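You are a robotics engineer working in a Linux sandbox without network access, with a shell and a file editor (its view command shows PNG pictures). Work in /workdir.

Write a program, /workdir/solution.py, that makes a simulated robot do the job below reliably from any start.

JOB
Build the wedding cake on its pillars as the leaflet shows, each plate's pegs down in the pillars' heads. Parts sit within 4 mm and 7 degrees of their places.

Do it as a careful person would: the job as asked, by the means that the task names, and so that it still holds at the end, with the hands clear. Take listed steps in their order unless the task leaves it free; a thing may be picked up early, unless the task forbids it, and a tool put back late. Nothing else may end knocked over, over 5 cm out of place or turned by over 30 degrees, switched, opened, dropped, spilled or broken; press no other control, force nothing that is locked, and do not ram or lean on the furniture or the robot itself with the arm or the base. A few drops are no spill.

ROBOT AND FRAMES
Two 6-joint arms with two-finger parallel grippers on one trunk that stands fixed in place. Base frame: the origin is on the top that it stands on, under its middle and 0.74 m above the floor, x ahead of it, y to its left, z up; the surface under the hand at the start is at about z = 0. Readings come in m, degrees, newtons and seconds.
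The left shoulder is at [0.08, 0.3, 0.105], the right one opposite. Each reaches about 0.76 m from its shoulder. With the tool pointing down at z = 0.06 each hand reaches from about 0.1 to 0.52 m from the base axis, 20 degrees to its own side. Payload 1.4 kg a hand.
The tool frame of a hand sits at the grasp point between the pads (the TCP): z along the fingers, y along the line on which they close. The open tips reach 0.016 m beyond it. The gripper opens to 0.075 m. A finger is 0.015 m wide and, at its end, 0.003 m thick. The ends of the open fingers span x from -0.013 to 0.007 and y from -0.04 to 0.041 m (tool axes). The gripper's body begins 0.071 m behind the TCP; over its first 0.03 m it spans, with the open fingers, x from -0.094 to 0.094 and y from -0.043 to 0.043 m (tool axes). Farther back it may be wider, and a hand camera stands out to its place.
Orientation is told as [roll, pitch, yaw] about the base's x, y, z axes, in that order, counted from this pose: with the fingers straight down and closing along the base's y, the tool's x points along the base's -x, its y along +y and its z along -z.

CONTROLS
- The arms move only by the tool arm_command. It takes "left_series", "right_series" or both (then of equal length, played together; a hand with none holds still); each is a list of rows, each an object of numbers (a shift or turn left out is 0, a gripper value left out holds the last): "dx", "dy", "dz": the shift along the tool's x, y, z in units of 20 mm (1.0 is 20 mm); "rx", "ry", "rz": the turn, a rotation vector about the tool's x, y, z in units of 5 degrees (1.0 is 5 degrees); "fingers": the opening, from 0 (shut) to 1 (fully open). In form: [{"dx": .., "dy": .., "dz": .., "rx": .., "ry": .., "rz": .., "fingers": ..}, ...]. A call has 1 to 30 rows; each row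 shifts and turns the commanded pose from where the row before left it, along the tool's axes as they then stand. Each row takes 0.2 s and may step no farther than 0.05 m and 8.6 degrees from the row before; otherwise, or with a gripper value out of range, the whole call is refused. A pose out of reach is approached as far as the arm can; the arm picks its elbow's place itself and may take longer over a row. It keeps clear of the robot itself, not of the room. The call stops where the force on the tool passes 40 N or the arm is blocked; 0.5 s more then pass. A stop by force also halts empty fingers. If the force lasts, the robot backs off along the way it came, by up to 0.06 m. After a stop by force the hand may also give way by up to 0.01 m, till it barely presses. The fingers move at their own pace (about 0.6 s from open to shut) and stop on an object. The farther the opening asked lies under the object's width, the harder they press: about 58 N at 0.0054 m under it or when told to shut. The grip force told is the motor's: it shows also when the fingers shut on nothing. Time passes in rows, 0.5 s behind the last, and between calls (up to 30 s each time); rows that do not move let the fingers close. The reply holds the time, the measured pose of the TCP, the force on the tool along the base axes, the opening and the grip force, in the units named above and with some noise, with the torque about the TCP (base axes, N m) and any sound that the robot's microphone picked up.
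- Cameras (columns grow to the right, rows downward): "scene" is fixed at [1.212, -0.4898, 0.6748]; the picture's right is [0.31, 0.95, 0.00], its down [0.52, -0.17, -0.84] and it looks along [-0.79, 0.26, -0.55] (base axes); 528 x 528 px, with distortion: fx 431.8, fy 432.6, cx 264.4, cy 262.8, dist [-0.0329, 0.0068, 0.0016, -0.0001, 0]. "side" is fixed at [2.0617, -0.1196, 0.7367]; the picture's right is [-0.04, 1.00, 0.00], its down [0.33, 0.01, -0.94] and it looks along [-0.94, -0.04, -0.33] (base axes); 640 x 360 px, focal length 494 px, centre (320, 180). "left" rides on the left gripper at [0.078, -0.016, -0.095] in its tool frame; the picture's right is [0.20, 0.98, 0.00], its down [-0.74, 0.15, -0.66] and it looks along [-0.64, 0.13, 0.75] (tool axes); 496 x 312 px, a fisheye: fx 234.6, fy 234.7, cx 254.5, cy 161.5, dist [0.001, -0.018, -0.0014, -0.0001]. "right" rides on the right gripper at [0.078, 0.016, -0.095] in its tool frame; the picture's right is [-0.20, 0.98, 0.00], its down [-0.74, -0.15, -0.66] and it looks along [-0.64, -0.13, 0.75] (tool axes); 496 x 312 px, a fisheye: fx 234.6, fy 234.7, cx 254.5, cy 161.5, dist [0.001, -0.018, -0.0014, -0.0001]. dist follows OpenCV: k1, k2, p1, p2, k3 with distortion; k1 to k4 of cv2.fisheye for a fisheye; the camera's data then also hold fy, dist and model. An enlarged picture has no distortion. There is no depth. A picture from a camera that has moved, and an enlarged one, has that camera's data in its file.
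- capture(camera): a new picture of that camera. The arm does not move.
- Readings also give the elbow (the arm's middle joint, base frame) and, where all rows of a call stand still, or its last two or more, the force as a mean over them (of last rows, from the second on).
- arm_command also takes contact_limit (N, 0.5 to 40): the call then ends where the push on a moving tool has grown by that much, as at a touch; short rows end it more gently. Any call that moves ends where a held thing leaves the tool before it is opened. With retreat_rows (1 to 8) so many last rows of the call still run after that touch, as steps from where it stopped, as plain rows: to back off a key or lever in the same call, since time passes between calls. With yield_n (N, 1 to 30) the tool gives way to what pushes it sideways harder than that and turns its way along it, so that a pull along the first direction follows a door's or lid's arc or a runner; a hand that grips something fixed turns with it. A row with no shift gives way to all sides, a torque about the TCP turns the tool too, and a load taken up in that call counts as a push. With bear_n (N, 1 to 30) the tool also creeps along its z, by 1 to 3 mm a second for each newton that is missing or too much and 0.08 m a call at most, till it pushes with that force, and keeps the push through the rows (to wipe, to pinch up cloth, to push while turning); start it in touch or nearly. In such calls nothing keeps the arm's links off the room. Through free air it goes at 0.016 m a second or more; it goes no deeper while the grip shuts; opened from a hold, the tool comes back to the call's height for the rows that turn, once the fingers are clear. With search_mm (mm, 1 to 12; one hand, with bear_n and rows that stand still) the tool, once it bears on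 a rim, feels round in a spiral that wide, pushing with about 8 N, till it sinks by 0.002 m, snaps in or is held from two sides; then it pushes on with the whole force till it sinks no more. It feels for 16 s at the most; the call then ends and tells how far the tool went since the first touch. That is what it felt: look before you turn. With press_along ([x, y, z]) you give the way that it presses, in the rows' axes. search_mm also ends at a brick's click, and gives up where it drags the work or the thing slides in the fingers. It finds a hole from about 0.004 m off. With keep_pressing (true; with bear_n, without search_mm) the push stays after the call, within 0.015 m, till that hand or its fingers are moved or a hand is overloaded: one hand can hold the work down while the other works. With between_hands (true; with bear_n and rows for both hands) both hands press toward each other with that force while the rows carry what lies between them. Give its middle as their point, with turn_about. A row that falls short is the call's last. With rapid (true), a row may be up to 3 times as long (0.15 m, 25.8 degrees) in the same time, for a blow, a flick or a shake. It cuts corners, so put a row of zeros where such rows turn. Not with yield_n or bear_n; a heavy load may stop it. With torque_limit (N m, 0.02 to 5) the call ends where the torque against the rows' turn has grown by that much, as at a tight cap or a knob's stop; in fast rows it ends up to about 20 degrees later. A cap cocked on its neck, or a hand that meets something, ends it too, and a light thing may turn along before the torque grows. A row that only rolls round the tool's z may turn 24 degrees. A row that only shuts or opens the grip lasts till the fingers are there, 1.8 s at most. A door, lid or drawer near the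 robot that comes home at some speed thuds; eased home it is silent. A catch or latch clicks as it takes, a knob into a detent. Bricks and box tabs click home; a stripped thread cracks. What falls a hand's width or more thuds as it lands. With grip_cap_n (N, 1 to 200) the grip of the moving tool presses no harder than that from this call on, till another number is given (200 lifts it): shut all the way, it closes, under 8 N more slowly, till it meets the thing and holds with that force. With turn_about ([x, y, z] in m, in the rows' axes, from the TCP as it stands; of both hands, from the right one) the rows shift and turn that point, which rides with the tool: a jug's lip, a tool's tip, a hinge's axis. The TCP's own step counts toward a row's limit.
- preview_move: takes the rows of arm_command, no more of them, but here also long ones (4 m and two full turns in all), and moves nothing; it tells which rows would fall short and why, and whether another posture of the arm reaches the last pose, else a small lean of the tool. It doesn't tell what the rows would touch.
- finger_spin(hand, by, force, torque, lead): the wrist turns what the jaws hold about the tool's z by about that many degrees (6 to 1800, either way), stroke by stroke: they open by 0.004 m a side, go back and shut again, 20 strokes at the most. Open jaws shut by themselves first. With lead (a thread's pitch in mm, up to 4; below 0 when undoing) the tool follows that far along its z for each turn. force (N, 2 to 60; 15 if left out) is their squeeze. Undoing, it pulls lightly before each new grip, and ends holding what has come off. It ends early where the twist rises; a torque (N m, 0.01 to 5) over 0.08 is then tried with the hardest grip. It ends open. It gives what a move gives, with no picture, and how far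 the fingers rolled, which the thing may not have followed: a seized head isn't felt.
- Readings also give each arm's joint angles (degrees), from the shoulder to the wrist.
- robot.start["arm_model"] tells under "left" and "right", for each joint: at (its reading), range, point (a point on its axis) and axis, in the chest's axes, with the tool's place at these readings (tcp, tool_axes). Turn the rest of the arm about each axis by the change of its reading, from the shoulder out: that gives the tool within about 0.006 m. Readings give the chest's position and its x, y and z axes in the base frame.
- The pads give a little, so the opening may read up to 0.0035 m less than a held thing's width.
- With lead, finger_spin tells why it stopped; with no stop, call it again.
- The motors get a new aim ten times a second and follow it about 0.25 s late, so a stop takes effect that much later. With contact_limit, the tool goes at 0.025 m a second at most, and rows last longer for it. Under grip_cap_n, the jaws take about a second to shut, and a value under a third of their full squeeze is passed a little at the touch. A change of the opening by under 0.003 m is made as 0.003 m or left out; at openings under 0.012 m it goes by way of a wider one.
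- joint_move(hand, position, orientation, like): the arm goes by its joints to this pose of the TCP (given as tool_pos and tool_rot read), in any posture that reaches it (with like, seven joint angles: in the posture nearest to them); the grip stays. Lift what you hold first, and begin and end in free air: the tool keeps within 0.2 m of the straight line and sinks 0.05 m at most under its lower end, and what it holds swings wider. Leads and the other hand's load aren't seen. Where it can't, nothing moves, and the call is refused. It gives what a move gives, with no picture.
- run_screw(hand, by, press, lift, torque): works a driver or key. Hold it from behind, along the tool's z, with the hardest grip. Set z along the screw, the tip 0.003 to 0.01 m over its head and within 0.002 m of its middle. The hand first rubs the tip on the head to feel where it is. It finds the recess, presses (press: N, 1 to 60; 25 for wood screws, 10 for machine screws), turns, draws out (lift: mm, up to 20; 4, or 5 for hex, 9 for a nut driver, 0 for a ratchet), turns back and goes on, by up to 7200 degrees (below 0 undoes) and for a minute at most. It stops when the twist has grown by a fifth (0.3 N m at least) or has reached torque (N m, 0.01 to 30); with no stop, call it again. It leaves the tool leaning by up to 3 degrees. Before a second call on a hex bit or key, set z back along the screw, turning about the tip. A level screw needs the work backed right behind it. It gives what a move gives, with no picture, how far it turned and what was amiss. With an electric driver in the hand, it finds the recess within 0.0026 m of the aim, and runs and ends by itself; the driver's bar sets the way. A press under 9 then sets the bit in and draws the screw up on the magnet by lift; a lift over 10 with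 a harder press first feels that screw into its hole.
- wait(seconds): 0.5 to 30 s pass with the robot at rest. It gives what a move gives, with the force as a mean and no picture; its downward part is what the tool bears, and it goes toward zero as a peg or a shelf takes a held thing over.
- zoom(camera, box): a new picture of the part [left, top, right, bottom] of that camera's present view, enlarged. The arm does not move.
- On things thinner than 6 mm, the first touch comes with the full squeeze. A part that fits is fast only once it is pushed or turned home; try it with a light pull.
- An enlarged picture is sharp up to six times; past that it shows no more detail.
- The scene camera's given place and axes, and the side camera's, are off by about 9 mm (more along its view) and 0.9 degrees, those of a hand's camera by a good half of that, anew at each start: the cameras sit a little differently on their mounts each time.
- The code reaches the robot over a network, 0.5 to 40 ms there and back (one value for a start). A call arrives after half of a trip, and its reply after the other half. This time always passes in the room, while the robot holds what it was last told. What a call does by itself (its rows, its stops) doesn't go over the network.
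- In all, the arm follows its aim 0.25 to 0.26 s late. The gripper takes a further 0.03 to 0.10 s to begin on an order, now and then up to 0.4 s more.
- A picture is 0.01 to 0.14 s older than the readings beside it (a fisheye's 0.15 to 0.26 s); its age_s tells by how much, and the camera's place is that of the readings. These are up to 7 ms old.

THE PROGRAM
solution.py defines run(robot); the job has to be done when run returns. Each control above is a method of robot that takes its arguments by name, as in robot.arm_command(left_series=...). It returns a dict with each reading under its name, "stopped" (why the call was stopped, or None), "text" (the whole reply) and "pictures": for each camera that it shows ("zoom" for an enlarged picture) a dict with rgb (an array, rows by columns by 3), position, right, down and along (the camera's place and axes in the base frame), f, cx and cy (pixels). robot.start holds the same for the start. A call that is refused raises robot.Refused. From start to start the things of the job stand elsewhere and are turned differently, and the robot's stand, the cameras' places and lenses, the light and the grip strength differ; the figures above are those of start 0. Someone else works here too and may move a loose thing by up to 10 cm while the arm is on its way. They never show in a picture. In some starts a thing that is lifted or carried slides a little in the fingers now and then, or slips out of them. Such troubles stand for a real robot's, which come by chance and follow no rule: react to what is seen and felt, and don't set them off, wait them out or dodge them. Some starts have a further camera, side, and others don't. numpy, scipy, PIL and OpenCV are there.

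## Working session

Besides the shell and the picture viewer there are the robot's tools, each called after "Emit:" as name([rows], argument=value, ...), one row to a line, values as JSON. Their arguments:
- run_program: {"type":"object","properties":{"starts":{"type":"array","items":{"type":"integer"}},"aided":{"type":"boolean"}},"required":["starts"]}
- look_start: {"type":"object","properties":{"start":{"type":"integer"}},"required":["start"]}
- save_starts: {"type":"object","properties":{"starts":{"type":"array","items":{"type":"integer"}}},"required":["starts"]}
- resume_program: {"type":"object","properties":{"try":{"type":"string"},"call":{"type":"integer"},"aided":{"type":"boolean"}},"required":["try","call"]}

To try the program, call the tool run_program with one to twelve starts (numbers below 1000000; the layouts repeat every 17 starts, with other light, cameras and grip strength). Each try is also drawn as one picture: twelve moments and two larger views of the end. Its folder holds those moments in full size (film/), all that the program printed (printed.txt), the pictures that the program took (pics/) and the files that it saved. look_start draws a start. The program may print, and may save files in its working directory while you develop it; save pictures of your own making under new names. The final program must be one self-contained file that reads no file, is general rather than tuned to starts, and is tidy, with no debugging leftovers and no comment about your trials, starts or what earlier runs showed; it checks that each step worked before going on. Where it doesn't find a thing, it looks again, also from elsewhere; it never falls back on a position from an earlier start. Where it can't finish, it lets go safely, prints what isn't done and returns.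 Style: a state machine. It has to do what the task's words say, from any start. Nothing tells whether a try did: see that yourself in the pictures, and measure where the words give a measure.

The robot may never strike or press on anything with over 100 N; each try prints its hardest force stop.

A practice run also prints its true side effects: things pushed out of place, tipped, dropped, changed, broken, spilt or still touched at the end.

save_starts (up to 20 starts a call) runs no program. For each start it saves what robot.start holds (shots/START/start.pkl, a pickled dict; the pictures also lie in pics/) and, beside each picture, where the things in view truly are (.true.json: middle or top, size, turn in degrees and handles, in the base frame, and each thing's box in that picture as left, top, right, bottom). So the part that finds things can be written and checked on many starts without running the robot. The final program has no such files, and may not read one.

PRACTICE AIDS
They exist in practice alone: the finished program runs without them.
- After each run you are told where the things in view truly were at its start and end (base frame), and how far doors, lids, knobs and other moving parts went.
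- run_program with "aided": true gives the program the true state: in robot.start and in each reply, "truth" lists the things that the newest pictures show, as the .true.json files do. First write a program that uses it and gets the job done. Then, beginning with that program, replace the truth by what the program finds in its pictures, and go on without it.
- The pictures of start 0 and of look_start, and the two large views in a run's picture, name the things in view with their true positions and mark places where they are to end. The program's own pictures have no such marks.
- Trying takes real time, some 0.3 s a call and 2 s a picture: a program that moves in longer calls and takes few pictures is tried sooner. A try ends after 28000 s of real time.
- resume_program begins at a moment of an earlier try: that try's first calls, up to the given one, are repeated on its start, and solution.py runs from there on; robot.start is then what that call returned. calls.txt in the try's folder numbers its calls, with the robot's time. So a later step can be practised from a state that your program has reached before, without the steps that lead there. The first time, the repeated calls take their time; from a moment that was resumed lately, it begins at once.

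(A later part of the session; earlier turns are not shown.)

```bash
cd /workdir && ls src dev && wc -l src/*.py && cat src/a_geom.py src/b_kin.py
```

```text
dev:
base0.py
devhooks.py
dl.py
e1.py
e2.py
e3.py
e4.py
e5.py
e6.py
e7.py
e8.py
fake.py
fit0.py
fitparts.py
g1.py
g2.py
g3.py
g4.py
k1.py
k2.py
k3.py
lib.py
mk.sh
shapefit.py
t1.py
t10.py
t11.py
t12.py
t13.py
t14.py
t15.py
t16.py
t17.py
t18.py
t19.py
t2.py
t20.py
t21.py
t22.py
t3.py
t4.py
t5.py
t6.py
trace.py
x0.py

src:
a_geom.py
b_kin.py
c_shapes.py
c_things.py
d_vision.py
e_arm.py
f_eyes.py
g_world.py
h_pilot.py
i_plans.py
j_job.py
  112 src/a_geom.py
  164 src/b_kin.py
  103 src/c_shapes.py
  167 src/c_things.py
  138 src/d_vision.py
  175 src/e_arm.py
   45 src/f_eyes.py
  155 src/g_world.py
  112 src/h_pilot.py
  132 src/i_plans.py
  282 src/j_job.py
 1585 total
"""Builds the tiered wedding cake that the leaflet shows.

Things are located by matching the edges of their shapes in enlarged pictures, and the readings of
both arms are calibrated on the bottom tier. Small parts are set into their sockets under the hand's
camera. A tier is pinched by the rim of its plate and handed to the other arm, which can hold it
level over the pillars. Poses are 4x4 matrices; lengths are in metres and angles in radians.
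"""
import enum
import itertools
from collections import namedtuple

import cv2
import numpy as np
from scipy.ndimage import gaussian_filter1d
from scipy.optimize import least_squares
from scipy.sparse.csgraph import dijkstra
from scipy.spatial.distance import cdist
from scipy.spatial.transform import Rotation

MM = 0.001
DEG = np.pi / 180
X, Y, Z = np.eye(3)


class Trouble(Exception):
    """A step did not go as planned and may be tried again."""


# ---------------------------------------------------------------- poses

def rot(vector):
    return Rotation.from_rotvec(np.reshape(vector, (-1, 3))).as_matrix().reshape(np.shape(vector) + (3,))


def frame(position=(0, 0, 0), rotation=np.eye(3)):
    position, rotation = np.asarray(position, float), np.asarray(rotation, float)
    pose = np.zeros(np.broadcast_shapes(position.shape[:-1], rotation.shape[:-2]) + (4, 4))
    pose[..., :3, :3], pose[..., :3, 3], pose[..., 3, 3] = rotation, position, 1
    return pose


def turn(axis, angle):
    return frame(rotation=rot(np.multiply.outer(angle, axis)))


def twist(vector):
    return frame(vector[..., 3:], rot(vector[..., :3]))


def untwist(pose):
    return np.concatenate([Rotation.from_matrix(pose[..., :3, :3]).as_rotvec(), pose[..., :3, 3]], -1)


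def inv(pose):
    return np.linalg.inv(pose)


def apply(pose, points):
    return points @ np.swapaxes(pose[..., :3, :3], -1, -2) + pose[..., None, :3, 3]


def origin(pose):
    return pose[..., :3, 3]


def yaw_of(pose):
    return np.arctan2(pose[..., 1, 0], pose[..., 0, 0])


def lean_of(pose):
    return np.arccos(np.clip(pose[2, 2], -1, 1))


def standing(position, yaw=0.0):
    return frame(position) @ turn(Z, yaw)


def pointing(azimuth, tilt, roll=0.0):
    """Tool orientation with the fingers `tilt` off straight down, towards `azimuth`."""
    return turn(Z, azimuth) @ turn(Y, np.pi - tilt) @ turn(Z, roll)


def raised(pose, height):
    return frame(np.multiply.outer(height, Z)) @ pose


def apart(pose, other):
    """The distance and the angle between two poses."""
    step = untwist(inv(pose) @ other)
    return norm(step[3:]), norm(step[:3])


def wrap(angle, period=2 * np.pi):
    return (angle + period / 2) % period - period / 2


def radial(angles):
    return np.stack([np.cos(angles), np.sin(angles), np.zeros_like(angles)], -1)


def norm(vectors):
    return np.sqrt((vectors * vectors).sum(-1))


def unit(vectors):
    return vectors / (norm(vectors)[..., None] + 1e-12)


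def grid(*axes):
    """All combinations of the values, one array for each axis."""
    return np.array(list(itertools.product(*axes)), float).T


# ---------------------------------------------------------------- solids

class Solid(namedtuple("Solid", "pose half round")):
    """A box, or a cylinder along z, about the origin of its pose."""

    def moved(self, pose):
        return self._replace(pose=pose @ self.pose)

    def grown(self, by):
        return self._replace(half=self.half + by)

    def local(self, points):
        return (points - origin(self.pose)) @ self.pose[:3, :3]

    def distance(self, points):
        local = self.local(points)
        beyond = np.abs(local) - self.half
        side = norm(local[..., :2]) - self.half[0] if self.round else outside(beyond[..., 0], beyond[..., 1])
        return outside(side, beyond[..., 2])

    def hides(self, points, eye):
        start = self.local(points)
        ray = self.local(eye) - start + 1e-9
        near, far = np.sort([(-self.half - start) / ray, (self.half - start) / ray], 0)
        if self.round:
            a, b = (ray[:, :2] ** 2).sum(1), (start[:, :2] * ray[:, :2]).sum(1)
            root = np.sqrt(np.maximum(b * b - a * ((start[:, :2] ** 2).sum(1) - self.half[0] ** 2), 0))
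            near[:, 0], far[:, 0] = (-b - root) / a, (-b + root) / a
        return np.maximum(near.max(1), 0) < np.minimum(far.min(1), 1)

    def rims(self):
        """Points round both ends."""
        ring = radial(np.arange(16) * np.pi / 8)
        return apply(self.pose, np.r_[ring - Z, ring + Z] * self.half)


def post(radius, low, high, at=0 * Z):
    return Solid(frame(at + (low + high) / 2 * Z), np.array([radius, radius, (high - low) / 2]), True)


def slab(corner, opposite):
    return Solid(frame(np.add(corner, opposite) / 2), np.abs(np.subtract(corner, opposite)) / 2, False)


def outside(a, b):
    return np.hypot(np.maximum(a, 0), np.maximum(b, 0)) + np.minimum(np.maximum(a, b), 0)


class Balls(namedtuple("Balls", "centres radii")):
    def distance(self, points):
        return (cdist(points.reshape(-1, 3), self.centres) - self.radii).min(1).reshape(points.shape[:-1])

    def hides(self, points, eye):
        ray = unit(points - eye)
        along = np.minimum(ray @ (self.centres - eye).T, norm(points - eye)[:, None])
        return (norm(eye + along[..., None] * ray[:, None] - self.centres) < self.radii).any(1)


def clearance(points, radii, solids):
    """The least gap between each set of spheres and the solids."""
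    return np.min([(solid.distance(points) - radii).min(-1) for solid in solids], 0)


# ---------------------------------------------------------------- the arms' geometry

FINGER = np.array([  # along the tool's z: the far edge in x and the thickness; the near edge is straight
    [16, -6, 3], [8, -12, 4.5], [-2, -20, 6], [-12, -28, 8], [-21, -35, 12], [-30, -42, 16], [-45, -60, 22],
    [-58, -95, 24], [-71, -95, 24]]) * MM
FINGER_EDGE = 7 * MM
FULL_OPENING = 75 * MM
RAIL = slab(np.array([-95, -43, -92]) * MM, np.array([7, 43, -71]) * MM)


def finger_points(opening):
    return np.array([[x, side * (opening / 2 + y), z] for side in (-1, 1) for z, far, thick in FINGER
                     for x in np.linspace(far, FINGER_EDGE, 2 + int(-far / 0.03)) for y in (0, thick)])


def finger_solids(opening):
    return [slab([far, side * opening / 2, front], [FINGER_EDGE, side * (opening / 2 + thick), back])
            for side in (-1, 1) for front, (back, far, thick) in zip(FINGER[:, 0], FINGER[1:])]


class Kinematics:
    """Closed-form kinematics of an arm: a turret, three pitch joints, wrist yaw and roll."""

    ELBOW_BACK = -55 * DEG      # the wall is behind the robot

    def __init__(self, model, chest):
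        joints = [0, 1, 3, 4, 5, 6]
        point, axis = np.array(model["point"])[joints] + chest, np.array(model["axis"])[joints]
        self.handed = np.sign(axis[0, 2])
        signs = np.r_[self.handed, np.ones(5)]
        at = np.radians(model["at"])[joints] * signs
        self.limits = np.sort(np.radians(model["range"])[joints] * signs[:, None], 1)
        self.limits[1, 0] = self.ELBOW_BACK
        self.foot = point[0] * [1, 1, 0]
        self.turret = post(62 * MM, 0, 190 * MM, self.foot)
        wrist = point[5] + axis[5] * ((point[4] - point[5]) @ axis[5])
        chain = np.array([point[1], point[2], point[3], wrist]) - self.foot
        plane = np.c_[chain @ radial(at[0]), chain[:, 2]]
        links = np.diff(plane, axis=0)
        self.shoulder, self.lengths = plane[0], norm(links)
        self.bends = np.arctan2(*links.T) - np.cumsum(at[1:4])
        self.hand = np.array(model["tool_axes"]) @ (np.array(model["tcp"]) + chest - wrist)
        rail = [[x, y, z, 0] for x in np.linspace(-95, 7, 6) for y in (-43, 0, 43) for z in (-71, -92)]
        motor = [[-44, 0, z, 31] for z in (-105, -130, -155, -180)] + [[-85, 0, -102, 18]]
        camera = [[86, 18, -106, 22]] + [[x, x / 6, -122, 7] for x in (0, 20, 40, 60)]
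        self.hand_spheres = np.array(rail + motor + camera) * [1, self.handed, 1, 1] * MM

    def joints(self, q):
        """Shoulder, elbow, forearm's end and wrist centre, and the frame that the hand rolls in."""
        q = np.asarray(q)
        pitch = np.cumsum(q[..., 1:4], -1)
        links = self.lengths[:, None] * np.stack([np.sin(pitch + self.bends), np.cos(pitch + self.bends)], -1)
        plane = self.shoulder + np.concatenate([0 * links[..., :1, :], np.cumsum(links, -2)], -2)
        points = self.foot + plane[..., :1] * radial(q[..., :1]) + plane[..., 1:] * Z
        wrist = standing(points[..., 3, :], q[..., 0]) @ turn(Y, pitch[..., 2]) @ turn(X, q[..., 4] - np.pi / 2)
        return points, wrist

    def forward(self, q):
        return self.joints(q)[1] @ turn(Z, np.asarray(q)[..., 5]) @ frame(self.hand)

    def inverse(self, pose):
        """Joint angles for the poses; NaN where the arm is too short."""
        wrist = origin(pose @ frame(-self.hand)) - self.foot
        turret = np.arctan2(wrist[..., 1], wrist[..., 0])
        m = turn(Z, -turret) @ pose
        pitch = np.arctan2(m[..., 0, 2], m[..., 2, 2]) % (2 * np.pi)
        upper, fore, last = self.lengths
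        out = norm(wrist[..., :2]) - self.shoulder[0] - last * np.sin(pitch + self.bends[2])
        up = wrist[..., 2] - self.shoulder[1] - last * np.cos(pitch + self.bends[2])
        with np.errstate(invalid="ignore"):
            fold = np.arccos((out ** 2 + up ** 2 - upper ** 2 - fore ** 2) / (2 * upper * fore))
        lift = np.arctan2(out, up) - np.arctan2(fore * np.sin(fold), upper + fore * np.cos(fold))
        q2 = lift - self.bends[0]
        q3 = lift + fold - self.bends[1] - q2
        return np.stack([turret, q2, q3, wrap(pitch - q2 - q3), np.arccos(np.clip(m[..., 1, 2], -1, 1)),
                         np.arctan2(m[..., 1, 0], m[..., 1, 1])], -1)

    def slack(self, q):
        """The angle left to the nearest joint limit; below zero where the pose is out of reach."""
        return np.nan_to_num(np.minimum(q - self.limits[:, 0], self.limits[:, 1] - q).min(-1), nan=-1)

    def gravity(self, q):
        """Torques of the arm's own weight at its joints (N m), from rough masses."""
        points, wrist = self.joints(q)
        masses = [(1, 1.4, points[..., :2, :].mean(-2)), (2, 1.0, points[..., 1:3, :].mean(-2)),
                  (3, 0.8, points[..., 3, :]), (5, 0.9, points[..., 3, :] + 0.06 * wrist[..., :3, 2])]
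        pivots = [self.foot] + [points[..., k, :] for k in (0, 1, 2, 3, 3)]
        axes = [Z] + [radial(q[..., 0] + np.pi / 2)] * 3 + [wrist[..., :3, 0], wrist[..., :3, 2]]
        return np.stack([sum((axes[j] * np.cross(at - pivots[j], -9.81 * mass * Z)).sum(-1)
                             for last, mass, at in masses if j <= last) for j in range(6)], -1)

    def spheres(self, q):
        """Centres and radii for the links and for the hand without its fingers."""
        points, wrist = self.joints(q)
        shares = np.linspace(0.8, 1, 2)[:, None], np.linspace(0.2, 1, 6)[:, None]
        links = [points[..., None, k, :] * (1 - share) + points[..., None, k + 1, :] * share
                 for k, share in enumerate(shares)]
        motor = apply(wrist, np.array([[-0.065, 0, 0], [-0.065, 0, -0.035]]))
        hand = apply(self.forward(q), self.hand_spheres[:, :3])
        return np.concatenate([*links, motor, hand], -2), np.r_[[0.04] * 10, self.hand_spheres[:, 3]]
```

```bash
cd /workdir && cat src/c_shapes.py src/c_things.py
```

```text
# ---------------------------------------------------------------- edges of shapes

ANY = np.zeros(3)                    # the colour change across an edge, going outwards
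LIGHTER = np.ones(3) / 3
WARMER = np.array([1.0, 0.0, -1.0])
REDDER = np.array([1.0, -1.0, 0.0])
BLUER = np.array([0.0, 0.0, 1.0])

Edges = namedtuple("Edges", "points tangents normals colours")


class Sketch:
    """Collects samples of the edges that a shape shows to an eye, in the shape's own frame."""

    def __init__(self, eye):
        self.eye, self.rows = eye, [np.zeros((0, 4, 3))]

    def add(self, points, tangents, normals, colour, keep=True):
        row = np.stack(np.broadcast_arrays(points, tangents, normals, colour), 1)
        self.rows.append(row[np.broadcast_to(keep, len(row))])

    def facing(self, points, normals):
        return (unit(self.eye - points) * normals).sum(-1)

    def line(self, start, end, normal, count, colour=ANY):
        share = (np.arange(count)[:, None] + 0.5) / count
        self.add(start + share * (end - start), unit(end - start), normal, colour)

    def circle(self, centre, radius, count, colour, on_wall=False):
        """A colour border on a level face, or one that runs round an upright wall."""
        out = radial(np.arange(count) * 2 * np.pi / count)
        points = centre + radius * out
        face, across = (out, Z) if on_wall else (Z, out)
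        self.add(points, np.cross(Z, out), across, colour, self.facing(points, face) > 0.12)

    def rim(self, centre, radius, fillet, side, count, colour=ANY):
        """The silhouette of a cylinder's rounded upper (side 1) or lower (side -1) rim."""
        out = radial(np.arange(count) * 2 * np.pi / count)
        core = centre + (radius - fillet) * out - side * fillet * Z
        ahead, up = ((self.eye - core) * out).sum(1), side * (self.eye - core)[:, 2]
        slope = np.arctan2(up, ahead) - np.sign(up) * np.arccos(np.minimum(fillet / np.hypot(ahead, up), 1))
        normals = out * np.cos(slope)[:, None] + side * Z * np.sin(slope)[:, None]
        self.add(core + fillet * normals, np.cross(Z, out), normals, colour, (slope >= 0) & (slope <= np.pi / 2))

    def flanks(self, foot, height, radius, count, colour=ANY, foot_radius=None):
        """The two silhouette lines of an upright cylinder, or of a cone with another radius at its foot."""
        away, foot_radius = self.eye - foot, radius if foot_radius is None else foot_radius
        share = (foot_radius + (radius - foot_radius) * away[2] / height) / norm(away[:2])
        if abs(share) < 0.9:
            for side in (-1, 1):
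                out = radial(np.arctan2(away[1], away[0]) + side * np.arccos(share))
                self.line(foot + foot_radius * out, foot + radius * out + height * Z, out, count, colour)

    def wire(self, path, radius, colour=ANY, keep=True):
        """Both silhouettes of a round wire."""
        points, tangents = (path[1:] + path[:-1]) / 2, unit(np.diff(path, axis=0))
        across = np.cross(tangents, unit(self.eye - points))
        for normals in (unit(across), -unit(across)):
            self.add(points + radius * normals, tangents, normals, colour, keep & (norm(across) > 0.4))

    def dome(self, centre, radius, count):
        """The silhouette of a ball's lower half."""
        sight = unit(centre - self.eye)
        side = unit(np.cross(Z, sight))
        normals = radial((np.arange(count) + 0.5) * np.pi / count)[:, :2] @ [side, np.cross(side, sight)]
        self.add(centre + radius * normals, np.cross(sight, normals), normals, ANY)

    def box(self, solid, spacing, colour):
        """The silhouette of a box."""
        axes, middle = solid.pose[:3, :3].T * solid.half[:, None], origin(solid.pose)
        for i, a, b in itertools.product(range(3), (-1, 1), (-1, 1)):
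            along, one, other = axes[i], a * axes[i - 1], b * axes[i - 2]
            at = middle + one + other
            if self.facing(at, one) * self.facing(at, other) < 0:
                self.line(at - along, at + along, unit(one) + unit(other), int(2 * norm(along) / spacing), colour)

    def edges(self, solids=()):
        rows = np.concatenate(self.rows)
        for solid in solids:
            rows = rows[~solid.hides(rows[:, 0], self.eye)]
        return Edges(*rows.swapaxes(0, 1))


def joined(*edges):
    return Edges(*map(np.concatenate, zip(*edges)))


def finger_edges(opening):
    """The outline of the fingers' ends as the hand's camera sees it, in the tool's frame."""
    def shape(eye):
        sketch = Sketch(eye)
        for side in (-1, 1):
            strokes = [((7, 3.2, 14), (7, 6.7, -6), Y, 16), ((7, 8.7, -14), (7, 17.5, -35), Y, 16),
                       ((6.9, 1, 16), (6.9, 2, 16), Z, 3)]
            if opening / 2 - side * eye[1] > 8 * MM:
                strokes += [((4, 0.15, 16), (-4, 0.15, 16), -Y, 6), ((-7.4, 0.15, 13), (-25.5, 0.15, -10), -Y, 16)]
            for start, end, normal, count in strokes:
                ends = (np.array([start, end]) * MM + opening / 2 * Y) * [1, side, 1]
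                sketch.line(*ends, normal * [1, side, 1], count, LIGHTER)
        return sketch.edges()
    return shape


# ---------------------------------------------------------------- the kinds of things

SOCKET_BORE, SOCKET_RING = 5.6 * MM, 8.7 * MM
PEG_LENGTH = 22 * MM
THIRDS = radial(np.radians([90, 210, 330]))


class Tier:
    """A cake on its plate. The origin is below the middle, on the level that the tier stands on."""

    symmetry, depth = 120 * DEG, 11 * MM

    def __init__(self, name, radius, height, ribbon, plate, under, deck, sockets, pegs):
        self.name, self.radius, self.height, self.ribbon = name, radius, height, ribbon
        self.plate, self.under, self.deck, self.sockets, self.pegs = plate, under, deck, sockets, pegs
        self.body = [post(radius, deck, height), post(plate, under, deck)]
        self.feet = [post(5 * MM, 0, under, peg) for peg in pegs]
        self.middle, self.reach = height / 2 * Z, plate + 15 * MM

    def outline(self, eye):
        """The edges that look the same however the tier is turned."""
        sketch = Sketch(eye)
        count = int(1500 * self.radius) + 40
        sketch.circle(self.ribbon * Z, self.radius + 0.3 * MM, count, WARMER, on_wall=True)
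        sketch.rim(self.height * Z, self.radius, 5 * MM, 1, count)
        sketch.flanks((self.ribbon + 2 * MM) * Z, self.height - self.ribbon - 7 * MM, self.radius, 8)
        sketch.rim(self.deck * Z, self.plate, 1 * MM, 1, count)
        sketch.rim(self.under * Z, self.plate, 1 * MM, -1, count)
        return sketch.edges([post(self.radius - 2 * MM, self.deck, self.height - 2 * MM),
                             post(self.radius + 4 * MM, self.deck, self.deck + 5 * MM)])

    def peg_edges(self, eye):
        sketch = Sketch(eye)
        for peg in self.pegs:
            sketch.flanks(peg + 4 * MM * Z, self.under - 4.5 * MM, 4.35 * MM, 4)
            sketch.dome(peg + 4 * MM * Z, 4.35 * MM, 8)
        return sketch.edges([self.body[1]])

    def edges(self, eye):
        """The outline, and what tells how the tier is turned: its sockets, its garland and its pegs."""
        sketch = Sketch(eye)
        for socket in self.sockets:
            sketch.circle(socket, SOCKET_BORE, 20, LIGHTER)
            sketch.circle(socket, SOCKET_RING, 20, BLUER)
        angles = np.arange(61) * 6 * DEG
        heights = self.height - 8.2 * MM - 13.1 * MM * np.abs(np.sin(3 * angles))
        garland = (self.radius + 0.6 * MM) * radial(angles) + np.outer(heights, Z)
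        sketch.wire(garland, 1.15 * MM, BLUER, sketch.facing(garland[1:], radial(angles[1:] - 3 * DEG)) > 0.3)
        return joined(self.outline(eye), sketch.edges(), self.peg_edges(eye))


Hold = namedtuple("Hold", "height depth width force")      # depth: how far before the TCP the part's axis is


class Part:
    """A small part on a peg. The origin is where it rests on a socket's rim."""

    symmetry, depth = None, PEG_LENGTH
    feet = [post(5.2 * MM, -PEG_LENGTH, 0)]

    def __init__(self, name, height, body, core, hold):
        self.name, self.height, self.body, self.core, self.hold = name, height, body, core, hold
        self.middle, self.reach = (height - PEG_LENGTH) / 2 * Z, height / 2 + 22 * MM

    def edges(self, eye):
        sketch = Sketch(eye)
        sketch.flanks(-16 * MM * Z, 15 * MM, 5.05 * MM, 10)
        sketch.flanks(-21.5 * MM * Z, 5.5 * MM, 5.05 * MM, 5, foot_radius=2.1 * MM)
        self.draw(sketch)
        return sketch.edges(self.core)


class Pillar(Part):
    def __init__(self, name, height):
        core = [post(8.5 * MM, 0, height - 4 * MM), post(11 * MM, 0.5 * MM, 4 * MM),
                post(11 * MM, height - 8 * MM, height - 4.5 * MM)]
        body = [post(9.5 * MM, 0, height), post(12 * MM, 0, 5 * MM), post(12 * MM, height - 7 * MM, height)]
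        super().__init__(name, height, body, core, Hold(height - 8 * MM, 0, 24 * MM, 20))

    def draw(self, sketch):
        top = self.height
        sketch.flanks(9 * MM * Z, top - 21 * MM, 8.9 * MM, 16, foot_radius=9.35 * MM)
        for height, radius, colour in ((2.3 * MM, 12.15 * MM, WARMER), (4.7 * MM, 11.45 * MM, -WARMER),
                                       (top - 6.2 * MM, 12.15 * MM, WARMER), (top - 4.2 * MM, 11.95 * MM, -WARMER)):
            sketch.circle(height * Z, radius, 32, colour, on_wall=True)
        sketch.circle(top * Z, 12 * MM, 40, ANY)
        sketch.circle(top * Z, 8.1 * MM, 24, ANY)
        sketch.rim(0 * Z, 11.85 * MM, 0.3 * MM, -1, 40)


class Posy(Part):
    def __init__(self):
        super().__init__("rose posy", 39 * MM, [post(11 * MM, 0, 18 * MM), post(22 * MM, 18 * MM, 39 * MM)],
                         [post(10 * MM, 0.5 * MM, 12 * MM), post(19 * MM, 19 * MM, 30 * MM)],
                         Hold(31 * MM, 0, 44 * MM, 10))

    def draw(self, sketch):
        sketch.flanks(1 * MM * Z, 9 * MM, 11 * MM, 8)
        sketch.rim(0 * Z, 11 * MM, 0.4 * MM, -1, 48)


class Heart(Part):
    symmetry = 180 * DEG

    def __init__(self):
        wire = slab(np.array([-25, -2.5, 24]) * MM, np.array([25, 2.5, 55]) * MM)
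        super().__init__("heart topper", 55 * MM, [post(11 * MM, 0, 12 * MM), wire],
                         [post(10 * MM, 0.5 * MM, 11 * MM)], Hold(13 * MM, 9 * MM, 22 * MM, 20))

    def draw(self, sketch):
        sketch.flanks(1 * MM * Z, 9 * MM, 11 * MM, 8)
        sketch.rim(0 * Z, 11 * MM, 0.3 * MM, -1, 48)
        sketch.rim(12 * MM * Z, 11 * MM, 1.5 * MM, 1, 48)
        t = np.linspace(0.35, np.pi - 0.55, 19)
        height = 34.8 + 1.39 * (13 * np.cos(t) - 5 * np.cos(2 * t) - 2 * np.cos(3 * t) - np.cos(4 * t))
        for side in (-1, 1):
            sketch.wire(np.c_[side * 22.6 * np.sin(t) ** 3, 0 * t, height] * MM, 2.4 * MM)


class Block:
    """A wooden block with holes that the parts stand in."""

    symmetry, height, feet = 360 * DEG, 31 * MM, []

    def __init__(self, name, length, width, parts):
        self.name = name
        self.parts = [(kind, np.array([x * MM, y * MM, self.height])) for kind, x, y in parts]
        self.body = [slab([-length / 2, -width / 2, 0], [length / 2, width / 2, self.height])]
        self.middle, self.reach = 35 * MM * Z, np.hypot(length, width) / 2 + 15 * MM

    def edges(self, eye):
        sketch = Sketch(eye)
        sketch.box(self.body[0], 3 * MM, -WARMER)
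        return sketch.edges()

    outline = edges


class Leaflet:
    """A board that leans back from its lower edge."""

    name, symmetry, feet = "leaflet", 360 * DEG, []
    middle, reach = np.array([0, -0.02, 0.133]), 0.28
    body = [slab([-0.21, 0, -0.002], [0.21, 0.301, 0]).moved(frame([0, -0.0965, 0.003]) @ turn(X, 60 * DEG))]

    def edges(self, eye):
        sketch = Sketch(eye)
        if sketch.facing(self.middle, self.body[0].pose[:3, 2]) > 0.4:
            sketch.box(self.body[0], 8 * MM, -LIGHTER)
        return sketch.edges()

    outline = edges


BOTTOM = Tier("bottom tier", 100 * MM, 72 * MM, 28.4 * MM, 122 * MM, 0.0, 10 * MM,
              np.r_[55 * THIRDS + 72 * Z, [72 * Z]] * MM, np.zeros((0, 3)))
MIDDLE = Tier("middle tier", 68 * MM, 67 * MM, 33.4 * MM, 86 * MM, 11 * MM, 17 * MM,
              (34 * THIRDS + 67 * Z) * MM, 55 * MM * THIRDS)
TOP = Tier("top tier", 40 * MM, 62 * MM, 33.6 * MM, 58 * MM, 11 * MM, 17 * MM,
           np.array([62 * MM * Z]), 34 * MM * THIRDS)
TALL, SHORT, POSY, HEART = Pillar("tall pillar", 56 * MM), Pillar("short pillar", 40 * MM), Posy(), Heart()
PILLAR_BLOCK = Block("pillar block", 160 * MM, 100 * MM,
                     [(kind, x, y) for kind, y in ((TALL, 30), (SHORT, -30)) for x in (-60, 0, 60)])
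TRIMMINGS_BLOCK = Block("trimmings block", 140 * MM, 50 * MM, [(POSY, -45, 0), (HEART, 45, 0)])
LEAFLET = Leaflet()
```

```bash
cd /workdir && cat src/d_vision.py
```

```text
# ---------------------------------------------------------------- finding shapes in pictures

class View:
    """An enlarged picture, its camera's pose, and the solids that may stand before a thing in it."""

    def __init__(self, picture, pose):
        self.image = picture["rgb"].astype(np.float32)
        self.focal = picture["f"]
        self.centre = np.array([picture["cx"], picture["cy"]]) - 0.5
        self.pose = pose
        self.arms, self.solids = [], []

    def local(self, points):
        return (points - origin(self.pose)) @ self.pose[:3, :3]

    def project(self, points):
        local = self.local(points)
        return self.centre + self.focal * local[..., :2] / np.maximum(local[..., 2:], 1 * MM)

    def pixel_size(self, point):
        return norm(self.local(point)) / self.focal

    def inside(self, pixels):
        return ((pixels > 3) & (pixels < np.array(self.image.shape[1::-1]) - 4)).all(-1)

    def trace(self, edges, pose):
        """Where the edge samples fall in the picture, and their unit normals there."""
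        pixels, along, across = (self.project(apply(pose, edges.points + 1e-4 * step))
                                 for step in (0, edges.tangents, edges.normals))
        normals = unit((along - pixels)[..., ::-1] * [1, -1])
        return pixels, normals * np.sign((normals * (across - pixels)).sum(-1, keepdims=True))

    def visible(self, shape, pose):
        """The shape's edge samples that lie in the picture with nothing in front of them."""
        edges = shape(origin(inv(pose) @ self.pose))
        points = apply(pose, edges.points)
        keep = self.inside(self.project(points)) & (self.local(points)[:, 2] > 20 * MM)
        for solid in self.solids:
            keep &= ~solid.hides(points, origin(self.pose))
        return Edges(*(part[keep] for part in edges))

    def slopes(self, sigma):
        smooth = cv2.GaussianBlur(self.image, (0, 0), sigma)
        return [cv2.Sobel(smooth, -1, *order) * (sigma / 8) for order in ((1, 0), (0, 1))]

    def nearest_edges(self, pixels, normals, colours, reach):
        """Searches along each normal; gives the offset of the best edge and its contrast."""
        steps = np.arange(-reach - 3, reach + 3.01, 0.5)
        lines = pixels[:, None] + steps[:, None] * normals[:, None]
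        aside = (normals[:, ::-1] * [1, -1])[:, None]
        profile = sum(cv2.remap(self.image, (lines + k * aside).astype(np.float32), None, cv2.INTER_LINEAR,
                                borderMode=cv2.BORDER_REPLICATE) for k in (-1, 0, 1)) / 3
        slope = contrast(2 * gaussian_filter1d(profile, 1.6, axis=1, order=1), colours[:, None])[:, 5:-5]
        left, mid, right, steps = slope[:, :-2], slope[:, 1:-1], slope[:, 2:], steps[6:-6]
        merit = np.where((mid >= left) & (mid > right), mid * np.exp(-0.8 * (steps / reach) ** 2), -1)
        best = np.arange(len(merit)), merit.argmax(1)
        bend = np.minimum(left[best] - 2 * mid[best] + right[best], -1e-6)
        return steps[best[1]] + np.clip(0.25 * (left[best] - right[best]) / bend, -0.5, 0.5), merit[best]


def contrast(gradient, colours):
    return np.where(colours.any(-1), (gradient * colours).sum(-1), norm(gradient) / 1.7)


def sweep(view, slopes, edges, pose, shifts):
    """Scores the edges at the pose and at each of these shifts of it."""
    if len(edges.points) < 10:
        return np.full(len(shifts), -1.0)
    edges = Edges(*(part[::len(part) // 150 + 1] for part in edges))
    normals = view.trace(edges, pose)[1].astype(np.float32)
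    pixels = view.project(apply(pose, edges.points) + shifts[:, None]).astype(np.float32)
    gx, gy = (cv2.remap(slope, pixels, None, cv2.INTER_LINEAR) for slope in slopes)
    nx, ny = normals[:, :1], normals[:, 1:]
    value = contrast(gx * nx + gy * ny, edges.colours.astype(np.float32)) - norm(gx * ny - gy * nx) / 1.7
    return np.tanh(value / 6).mean(1)


def search(view, edges_at, poses, shifts, step, count=1):
    """The best of the poses, each tried with each shift; those given lie well apart."""
    slopes = view.slopes(max(0.7 * step / view.pixel_size(origin(poses).mean(0)), 0.8))
    scores = np.concatenate([sweep(view, slopes, edges_at(pose), pose, shifts) for pose in poses])
    places = (origin(poses)[:, None] + shifts).reshape(-1, 3)
    best = []
    for _ in range(count):
        i = scores.argmax()
        best.append(frame(places[i], poses[i // len(shifts), :3, :3]))
        scores[norm(places - places[i]) < 3 * step] = -1
    return best


def lattice(span, step, *directions):
    """Shifts of up to `span` along the directions."""
    return grid(*[np.arange(-span, span + step / 2, step)] * len(directions)).T @ np.array(directions)


Fit = namedtuple("Fit", "pose information support count")


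def fit(views, shape, pose, spread, reaches=(16, 10, 6, 4, 3, 2)):
    """Draws the shape onto the edges in the views. `spread` tells how far each of the six freedoms of
    its frame may stray; `support` is the share of its edges in view that were found."""
    prior, stiffness = pose, np.diag(np.asarray(spread, float) ** -2)
    for reach in reaches:
        slopes, offsets, count = [np.zeros((0, 6))], [np.zeros(0)], 0
        for view in views:
            edges = view.visible(shape, pose)
            points = edges.points
            count += len(points)
            if len(points):
                pixels, normals = view.trace(edges, pose)
                offset, strength = view.nearest_edges(pixels, normals, edges.colours, reach)
                local = view.local(apply(pose, points))
                push = np.c_[normals, -(normals * local[:, :2]).sum(1) / local[:, 2]] * view.focal / local[:, 2:]
                push = push @ (inv(pose) @ view.pose)[:3, :3].T
                slopes.append(np.c_[np.cross(points, push), push][strength > 2])
                offsets.append(offset[strength > 2])
        slope, offset, step = np.concatenate(slopes), np.concatenate(offsets), np.zeros(6)
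        strayed = untwist(inv(prior) @ pose)
        for scale in np.geomspace(reach / 2, reach / 5, 5):
            weight = 1 / (1 + ((offset - slope @ step) / scale) ** 2) / (reach / 2) ** 2
            information = slope.T @ (weight[:, None] * slope)
            step = np.linalg.solve(information + stiffness, slope.T @ (weight * offset) - stiffness @ strayed)
        pose = pose @ twist(step)
    return Fit(pose, information, (np.abs(offset - slope @ step) < 0.8).sum() / max(count, 1), count)


def best_fit(view, shape, starts, spread):
    """Fits from one start after another until the match is good."""
    fits = []
    for start in starts:
        fits.append(fit([view], shape, start, spread))
        if fits[-1].support < 0.65:
            fits.append(fit([view], shape, fits[-1].pose, spread, (28, 20, 14, 10, 6, 4, 3, 2)))
        if fits[-1].support > 0.65:
            break
    return max(fits, key=lambda found: found.support)
```

```bash
cd /workdir && cat src/e_arm.py src/f_eyes.py src/g_world.py
```

```text
# ---------------------------------------------------------------- calibration

Sighting = namedtuple("Sighting", "joints camera seen target of_fingers weight")


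def weight_of(found, floor):
    """Turns a fit's misfit into standard deviations; `floor` is the least error of its position."""
    covariance = inv(found.information + np.eye(6)) + np.diag([0.1 * DEG] * 3 + [floor] * 3) ** 2
    return np.linalg.cholesky(inv(covariance)).T


class Calibration:
    """The errors of an arm's readings: of its camera's mount, its foot, and its joints' zeros and sag."""

    MOUNT, FOOT, OFFSET, SAG = (slice(6 * i, 6 * i + 6) for i in range(4))
    SPREAD = np.r_[[0.008] * 3, [0.004] * 3, [0.015] * 6, [0.04] * 6, 1e-6, 0.001, 0.001, 0.005, 0.007, 1e-6]

    def __init__(self, kinematics):
        self.kinematics = kinematics
        self.errors = np.zeros(24)
        self.sightings = []

    @property
    def base(self):
        return frame(self.kinematics.foot) @ twist(self.errors[self.FOOT]) @ frame(-self.kinematics.foot)

    def bend(self, q):
        return self.errors[self.OFFSET] + self.errors[self.SAG] * self.kinematics.gravity(q)

    def tool(self, q):
        """The true poses of the tool at these joint readings."""
        return self.base @ self.kinematics.forward(q + self.bend(q))

    def joints(self, pose):
        """The joint readings at which the tool truly has these poses; NaN where it is out of reach."""
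        q = self.kinematics.inverse(inv(self.base) @ pose)
        known = np.nan_to_num(q)
        return q - self.bend(known - self.bend(known))

    def spheres(self, q):
        centres, radii = self.kinematics.spheres(q + self.bend(q))
        return apply(self.base, centres), radii

    def camera(self, stated, q):
        return self.tool(q) @ inv(self.kinematics.forward(q)) @ stated @ twist(self.errors[self.MOUNT])

    def add(self, view, found, target=None):
        """Notes how a thing with a known pose, or else the hand's own fingers, appeared in a view."""
        fingers = target is None
        self.sightings.append(Sighting(view.joints, view.stated, inv(view.pose) @ found.pose,
                                       np.eye(4) if fingers else target, fingers,
                                       weight_of(found, 0.1 * MM if fingers else 0.5 * MM)))
        noted = Sighting(*map(np.array, zip(*self.sightings)))

        def misfits(errors):
            self.errors = errors
            targets = np.where(noted.of_fingers[:, None, None], self.tool(noted.joints), noted.target)
            misses = untwist(inv(self.camera(noted.camera, noted.joints) @ noted.seen) @ targets)
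            return np.r_[(noted.weight @ misses[..., None]).ravel(), errors / self.SPREAD]

        self.errors = least_squares(misfits, self.errors, loss="soft_l1", f_scale=2, ftol=1e-4, x_scale=self.SPREAD).x


# ---------------------------------------------------------------- moving an arm

class Link:
    """Calls the robot and keeps its latest readings."""

    def __init__(self, robot):
        self.robot, self.reply = robot, robot.start

    def call(self, control, **arguments):
        try:
            self.reply = {**self.reply, **getattr(self.robot, control)(**arguments)}
        except self.robot.Refused as refusal:
            raise Trouble(f"{control} was refused: {refusal}") from None
        return self.reply


class Arm:
    """Moves one arm. The poses given to it are true ones; it keeps track of the commanded pose."""

    def __init__(self, link, side):
        start = link.robot.start
        self.link, self.side = link, side
        self.kinematics = Kinematics(start["arm_model"][side], np.array(start["chest position"]))
        self.calibration = Calibration(self.kinematics)
        self.command = self.reading
        self.mount = inv(self.reading) @ stated_pose(start["pictures"][side])

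    @property
    def reading(self):
        angles = Rotation.from_euler("xyz", self.link.reply[self.side + "_tool_rot"], degrees=True)
        return frame(self.link.reply[self.side + "_tool_pos"], angles.as_matrix()) @ turn(Y, np.pi)

    @property
    def joints(self):
        return self.kinematics.inverse(self.reading)

    @property
    def pose(self):
        return self.calibration.tool(self.joints)

    @property
    def opening(self):
        return self.link.reply[self.side + "_grip_width"]

    def hand_solids(self):
        pose = self.pose
        return [solid.moved(pose) for solid in finger_solids(self.opening) + [RAIL]]

    def solids(self):
        return self.hand_solids() + [Balls(*self.calibration.spheres(self.joints)), self.kinematics.turret]

    def slack(self, poses):
        return self.kinematics.slack(self.calibration.joints(poses))

    def reading_for(self, pose):
        if self.slack(pose) < -3 * DEG:
            raise Trouble(f"a pose is out of the {self.side} arm's reach")
        return self.kinematics.forward(self.calibration.joints(pose))

    def play(self, commands, opening=None, **options):
        """Runs through commanded poses, one row each."""
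        for first in range(0, len(commands), 30):
            rows = []
            for pose in commands[first:first + 30]:
                step = untwist(inv(self.command) @ pose)
                values = np.r_[step[:3] / (5 * DEG), step[3:] / (20 * MM)]
                rows.append(dict(zip(("rx", "ry", "rz", "dx", "dy", "dz"), map(float, values))))
                self.command = pose
            if opening is not None:
                rows[0]["fingers"] = float(min(opening / FULL_OPENING, 1))
            reply = self.link.call("arm_command", **{self.side + "_series": rows}, **options)
            if reply["stopped"] or "out of reach" in reply["text"]:
                self.command = self.reading
                raise Trouble(f"the {self.side} arm stopped: {reply['stopped'] or 'out of reach'}")

    def rest(self, rows=1, opening=None, **options):
        self.play([self.command] * rows, opening, **options)

    def line(self, command, pace, **options):
        """Goes straight to a commanded pose, by at most `pace` metres a row."""
        step = untwist(inv(self.command) @ command)
        count = rows_for(step[None], pace)
        self.play([self.command @ twist(step * (i + 1) / count) for i in range(count)], **options)

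    def swing(self, stops, pace, **options):
        """Goes through sets of joint angles, with all joints turning evenly between them."""
        commands = []
        for start, end in zip([self.kinematics.inverse(self.command), *stops], stops):
            path = self.kinematics.forward(np.linspace(start, end, 41))
            count = rows_for(untwist(inv(path[:-1]) @ path[1:]), pace)
            commands += list(self.kinematics.forward(np.linspace(start, end, count + 1)[1:]))
        self.play(commands, **options)

    def shift(self, pose, pace=10 * MM, **options):
        """Goes straight to a pose, keeping the command's lead over the joints' friction."""
        self.line(self.command @ inv(self.reading) @ self.reading_for(pose), pace, **options)

    def settle(self, pose, tries=4, tolerance=0.6 * MM):
        """Trims the command until the tool rests at the pose."""
        wanted = self.reading_for(pose)
        for _ in range(tries):
            miss = untwist(inv(self.reading) @ wanted)
            if norm(miss[3:]) < tolerance and norm(miss[:3]) < 0.7 * DEG:
                break
            self.line(self.command @ twist(miss * np.repeat([0.7, 0.9], 3)), 10 * MM)


def rows_for(steps, pace):
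    most = max(norm(steps[:, 3:]).max() / pace, norm(steps[:, :3]).max() / min(5 * pace, 7 * DEG))
    return int(len(steps) * most) + 1


# ---------------------------------------------------------------- taking pictures

def stated_pose(picture):
    axes = Rotation.from_matrix(np.array([picture["right"], picture["down"], picture["along"]]).T)
    return frame(picture["position"], axes.as_matrix())


class Eyes:
    """Takes enlarged pictures with a hand's camera or, where no arm is given, with the scene camera."""

    def __init__(self, link, arms):
        self.link, self.arms = link, arms
        self.lenses = link.robot.start["pictures"]
        self.scene = stated_pose(self.lenses["scene"])

    def pose(self, arm):
        return arm.calibration.camera(arm.reading @ arm.mount, arm.joints) if arm else self.scene

    def box(self, lens, middle, radius):
        """The part of a camera's whole picture that shows a ball, given in the camera's frame."""
        sideways = np.linalg.svd(middle[None])[2][1:]
        rays = middle + radius * radial(np.arange(12) * np.pi / 6)[:, :2] @ sideways
        angles = np.arctan2(norm(rays[:, :2]), rays[:, 2])
        spans = angles if lens.get("model") == "fisheye" else np.tan(np.minimum(angles, 1.4))
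        pixels = [lens["cx"], lens["cy"]] + lens["f"] * unit(rays[:, :2]) * spans[:, None]
        size = np.array(lens["rgb"].shape[1::-1])
        low = np.clip(pixels.min(0), 0, size - 24)
        return [int(v) for v in (*low, *np.clip(pixels.max(0), low + 24, size))]

    def look(self, arm, centre, radius):
        camera = arm.side if arm else "scene"
        box = self.box(self.lenses[camera], origin(inv(self.pose(arm)) @ frame(centre)), radius)
        picture = self.link.call("zoom", camera=camera, box=box)["pictures"]["zoom"]
        stated = stated_pose(picture)
        if arm:
            view = View(picture, arm.calibration.camera(stated, arm.joints))
            view.stated, view.joints = stated, arm.joints
        else:
            view = View(picture, self.scene @ inv(stated_pose(self.lenses["scene"])) @ stated)
        for other in self.arms:
            view.arms += [solid.grown(0.7 * MM) for solid in other.hand_solids()] if other is arm else other.solids()
        view.solids = view.arms
        return view


# ---------------------------------------------------------------- what is where

class Thing:
    """A thing of the job. It stands on the table or goes along with its carrier, a thing or an arm."""

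    def __init__(self, kind, carrier=None, local=None):
        self.kind, self.carrier, self.local = kind, carrier, local

    @property
    def pose(self):
        return self.local if self.carrier is None else self.carrier.pose @ self.local

    @property
    def middle(self):
        return origin(self.pose @ frame(self.kind.middle))

    @property
    def root(self):
        return self.carrier.root if isinstance(self.carrier, Thing) else self

    def put(self, pose, carrier=None):
        self.carrier, self.local = carrier, pose if carrier is None else inv(carrier.pose) @ pose

    def solids(self):
        pose = self.pose
        return [solid.moved(pose) for solid in self.kind.body]


def lying(view, pose):
    """The pose moved along the line of sight until it is on the table."""
    eye, at = origin(view.pose), origin(pose)
    return standing(eye + (at - eye) * eye[2] / (eye[2] - at[2]), yaw_of(pose))


FIRM = [0.005, 0.005, 0.1, 0.01, 0.01, 0.002]       # how far a fit may stray for a thing that stands
LOOSE = [0.05, 0.05, 0.1, 0.02, 0.02, 0.02]         # ... and where its level is in doubt


def sure(found):
    return found.support > 0.45 and found.count > 12


class World:
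    """Keeps the poses of all things and finds them in pictures."""

    TABLE = slab([-2, -2, -1], [2, 2, 0])
    MAST = post(50 * MM, 0, 1)
    OVERVIEW = np.array([0.4, -0.22, 0.08]), 0.4
    AREA = [[x, y, 0] for x in np.arange(0.1, 0.8, 0.2) for y in np.arange(-0.7, 0.3, 0.2)]

    def __init__(self, eyes):
        self.eyes = eyes
        self.tiers = [Thing(kind) for kind in (BOTTOM, MIDDLE, TOP)]
        blocks = [Thing(kind) for kind in (PILLAR_BLOCK, TRIMMINGS_BLOCK)]
        self.parts = [Thing(kind, block, frame(at)) for block in blocks for kind, at in block.kind.parts]
        self.things = self.tiers + blocks + [Thing(LEAFLET)] + self.parts

    def known(self):
        return [thing for thing in self.things if thing.root.local is not None]

    def group(self, thing):
        """The thing and all that stands on it."""
        return [thing] + [member for other in self.things if other.carrier is thing for member in self.group(other)]

    def solids(self, without=()):
        return [solid for thing in self.known() if thing not in without for solid in thing.solids()]

    def shape(self, thing):
        """The edges of a thing with all that stands on it."""
        def members(member, local):
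            above = [members(other, local @ other.local) for other in self.things if other.carrier is member]
            return sum(above, [(member.kind, local)])

        group = members(thing, np.eye(4))

        def shape(eye):
            sketch = Sketch(eye)
            for kind, local in group:
                edges = kind.edges(origin(inv(local) @ frame(eye)))
                points, keep = apply(local, edges.points), True
                for other, place in group:
                    for solid in other.body if place is not local else ():
                        keep &= ~solid.grown(-1 * MM).moved(place).hides(points, eye)
                sketch.add(points, *(np.array(edges[1:3]) @ local[:3, :3].T), edges.colours, keep)
            return sketch.edges()
        return shape

    def screened(self, view, thing):
        """The view, with all other things set to hide this one."""
        view.solids = view.arms + [solid.grown(-1 * MM) for solid in self.solids(self.group(thing))]
        return view

    def view(self, thing, arm, centre, radius):
        return self.screened(self.eyes.look(arm, centre, radius), thing)

    def unmoved(self, thing, view):
        if thing.local is None:
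            return False
        found = fit([self.screened(view, thing)], self.shape(thing), thing.pose, FIRM, (4, 3, 2))
        off, askew = apart(lying(view, found.pose), thing.pose)
        return sure(found) and off < 7 * MM and askew < 3 * DEG

    def measure(self, thing, arm, span, spread, pose=None, turns=(0,)):
        """Looks for the thing within `span` of where it should be; gives the view and the fit."""
        pose = thing.pose if pose is None else pose
        view = self.view(thing, arm, origin(pose @ frame(thing.kind.middle)), thing.kind.reach + span)
        shape, step = self.shape(thing), max(span / 12, 1 * MM)
        shifts = lattice(span, step, *(view.pose[:3, :2].T if arm else (X, Y)))
        starts = search(view, lambda at: view.visible(shape, at), pose @ turn(Z, np.array(turns)), shifts, step, 3)
        return view, best_fit(view, shape, starts, spread)

    def find(self, thing, arm=None):
        """Searches all the table for a thing; gives the view and the fit of the best match."""
        kind, step = thing.kind, min(thing.kind.reach / 10, 20 * MM)
        view = self.view(thing, arm, np.array([0.4, -0.2, 0.05]), 0.4 + kind.reach)
        yaws = [0] if isinstance(kind, Tier) else np.arange(0, kind.symmetry, 15 * DEG)
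        poses = np.array([standing(at, yaw) for at in self.AREA for yaw in yaws])
        places = search(view, lambda at: kind.outline(origin(inv(at) @ view.pose)), poses,
                        lattice(0.1, step, X, Y), step, count=4)
        turns = np.arange(0, kind.symmetry, 4 * DEG) if isinstance(kind, Tier) else np.radians(
            [half + by for half in (0, 180) for by in range(-12, 13, 3)])
        results = []
        for place in places:
            results.append(self.measure(thing, arm, 2 * step, LOOSE, place, turns))
            if results[-1][1].support > 0.7:
                break
        return max(results, key=lambda result: result[1].support * min(result[1].count, 60))

    def measure_held(self, thing, arm):
        """Looks for a thing in the arm's fingers, where it may have slid or swung."""
        view, shape, tool = self.view(thing, arm, thing.middle, thing.kind.reach + 10 * MM), self.shape(thing), arm.pose
        found = fit([view], shape, thing.pose, LOOSE)
        if found.support < 0.6:
            poses = tool @ turn(Y, np.arange(-24, 25, 4) * DEG) @ inv(tool) @ thing.pose
            start = search(view, lambda at: view.visible(shape, at), poses,
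                           lattice(15 * MM, 1.5 * MM, tool[:3, 0], tool[:3, 2]), 1.5 * MM)[0]
            found = max(found, fit([view], shape, start, LOOSE), key=lambda each: each.support)
        return view, found

    def level_scene_camera(self, sightings):
        """Corrects the scene camera's pose so that the tiers seen by it stand flat on the table."""
        stated = self.eyes.scene
        seen = inv(stated) @ np.array([found.pose for found in sightings])
        weights = np.array([weight_of(found, 0.5 * MM) for found in sightings])

        def misfits(values):
            x, y, yaw = values[6:].reshape(3, -1)
            misses = untwist(inv(stated @ twist(values[:6]) @ seen) @ standing(np.c_[x, y, 0 * x], yaw))
            return np.r_[(weights @ misses[..., None]).ravel(), values[:6] / np.repeat([0.015, 0.012], 3)]

        start = np.r_[np.zeros(6), origin(stated @ seen)[:, :2].T.ravel(), yaw_of(stated @ seen)]
        self.eyes.scene = stated @ twist(least_squares(misfits, start, loss="soft_l1", x_scale=0.01).x[:6])
        return self.eyes.scene @ seen
```

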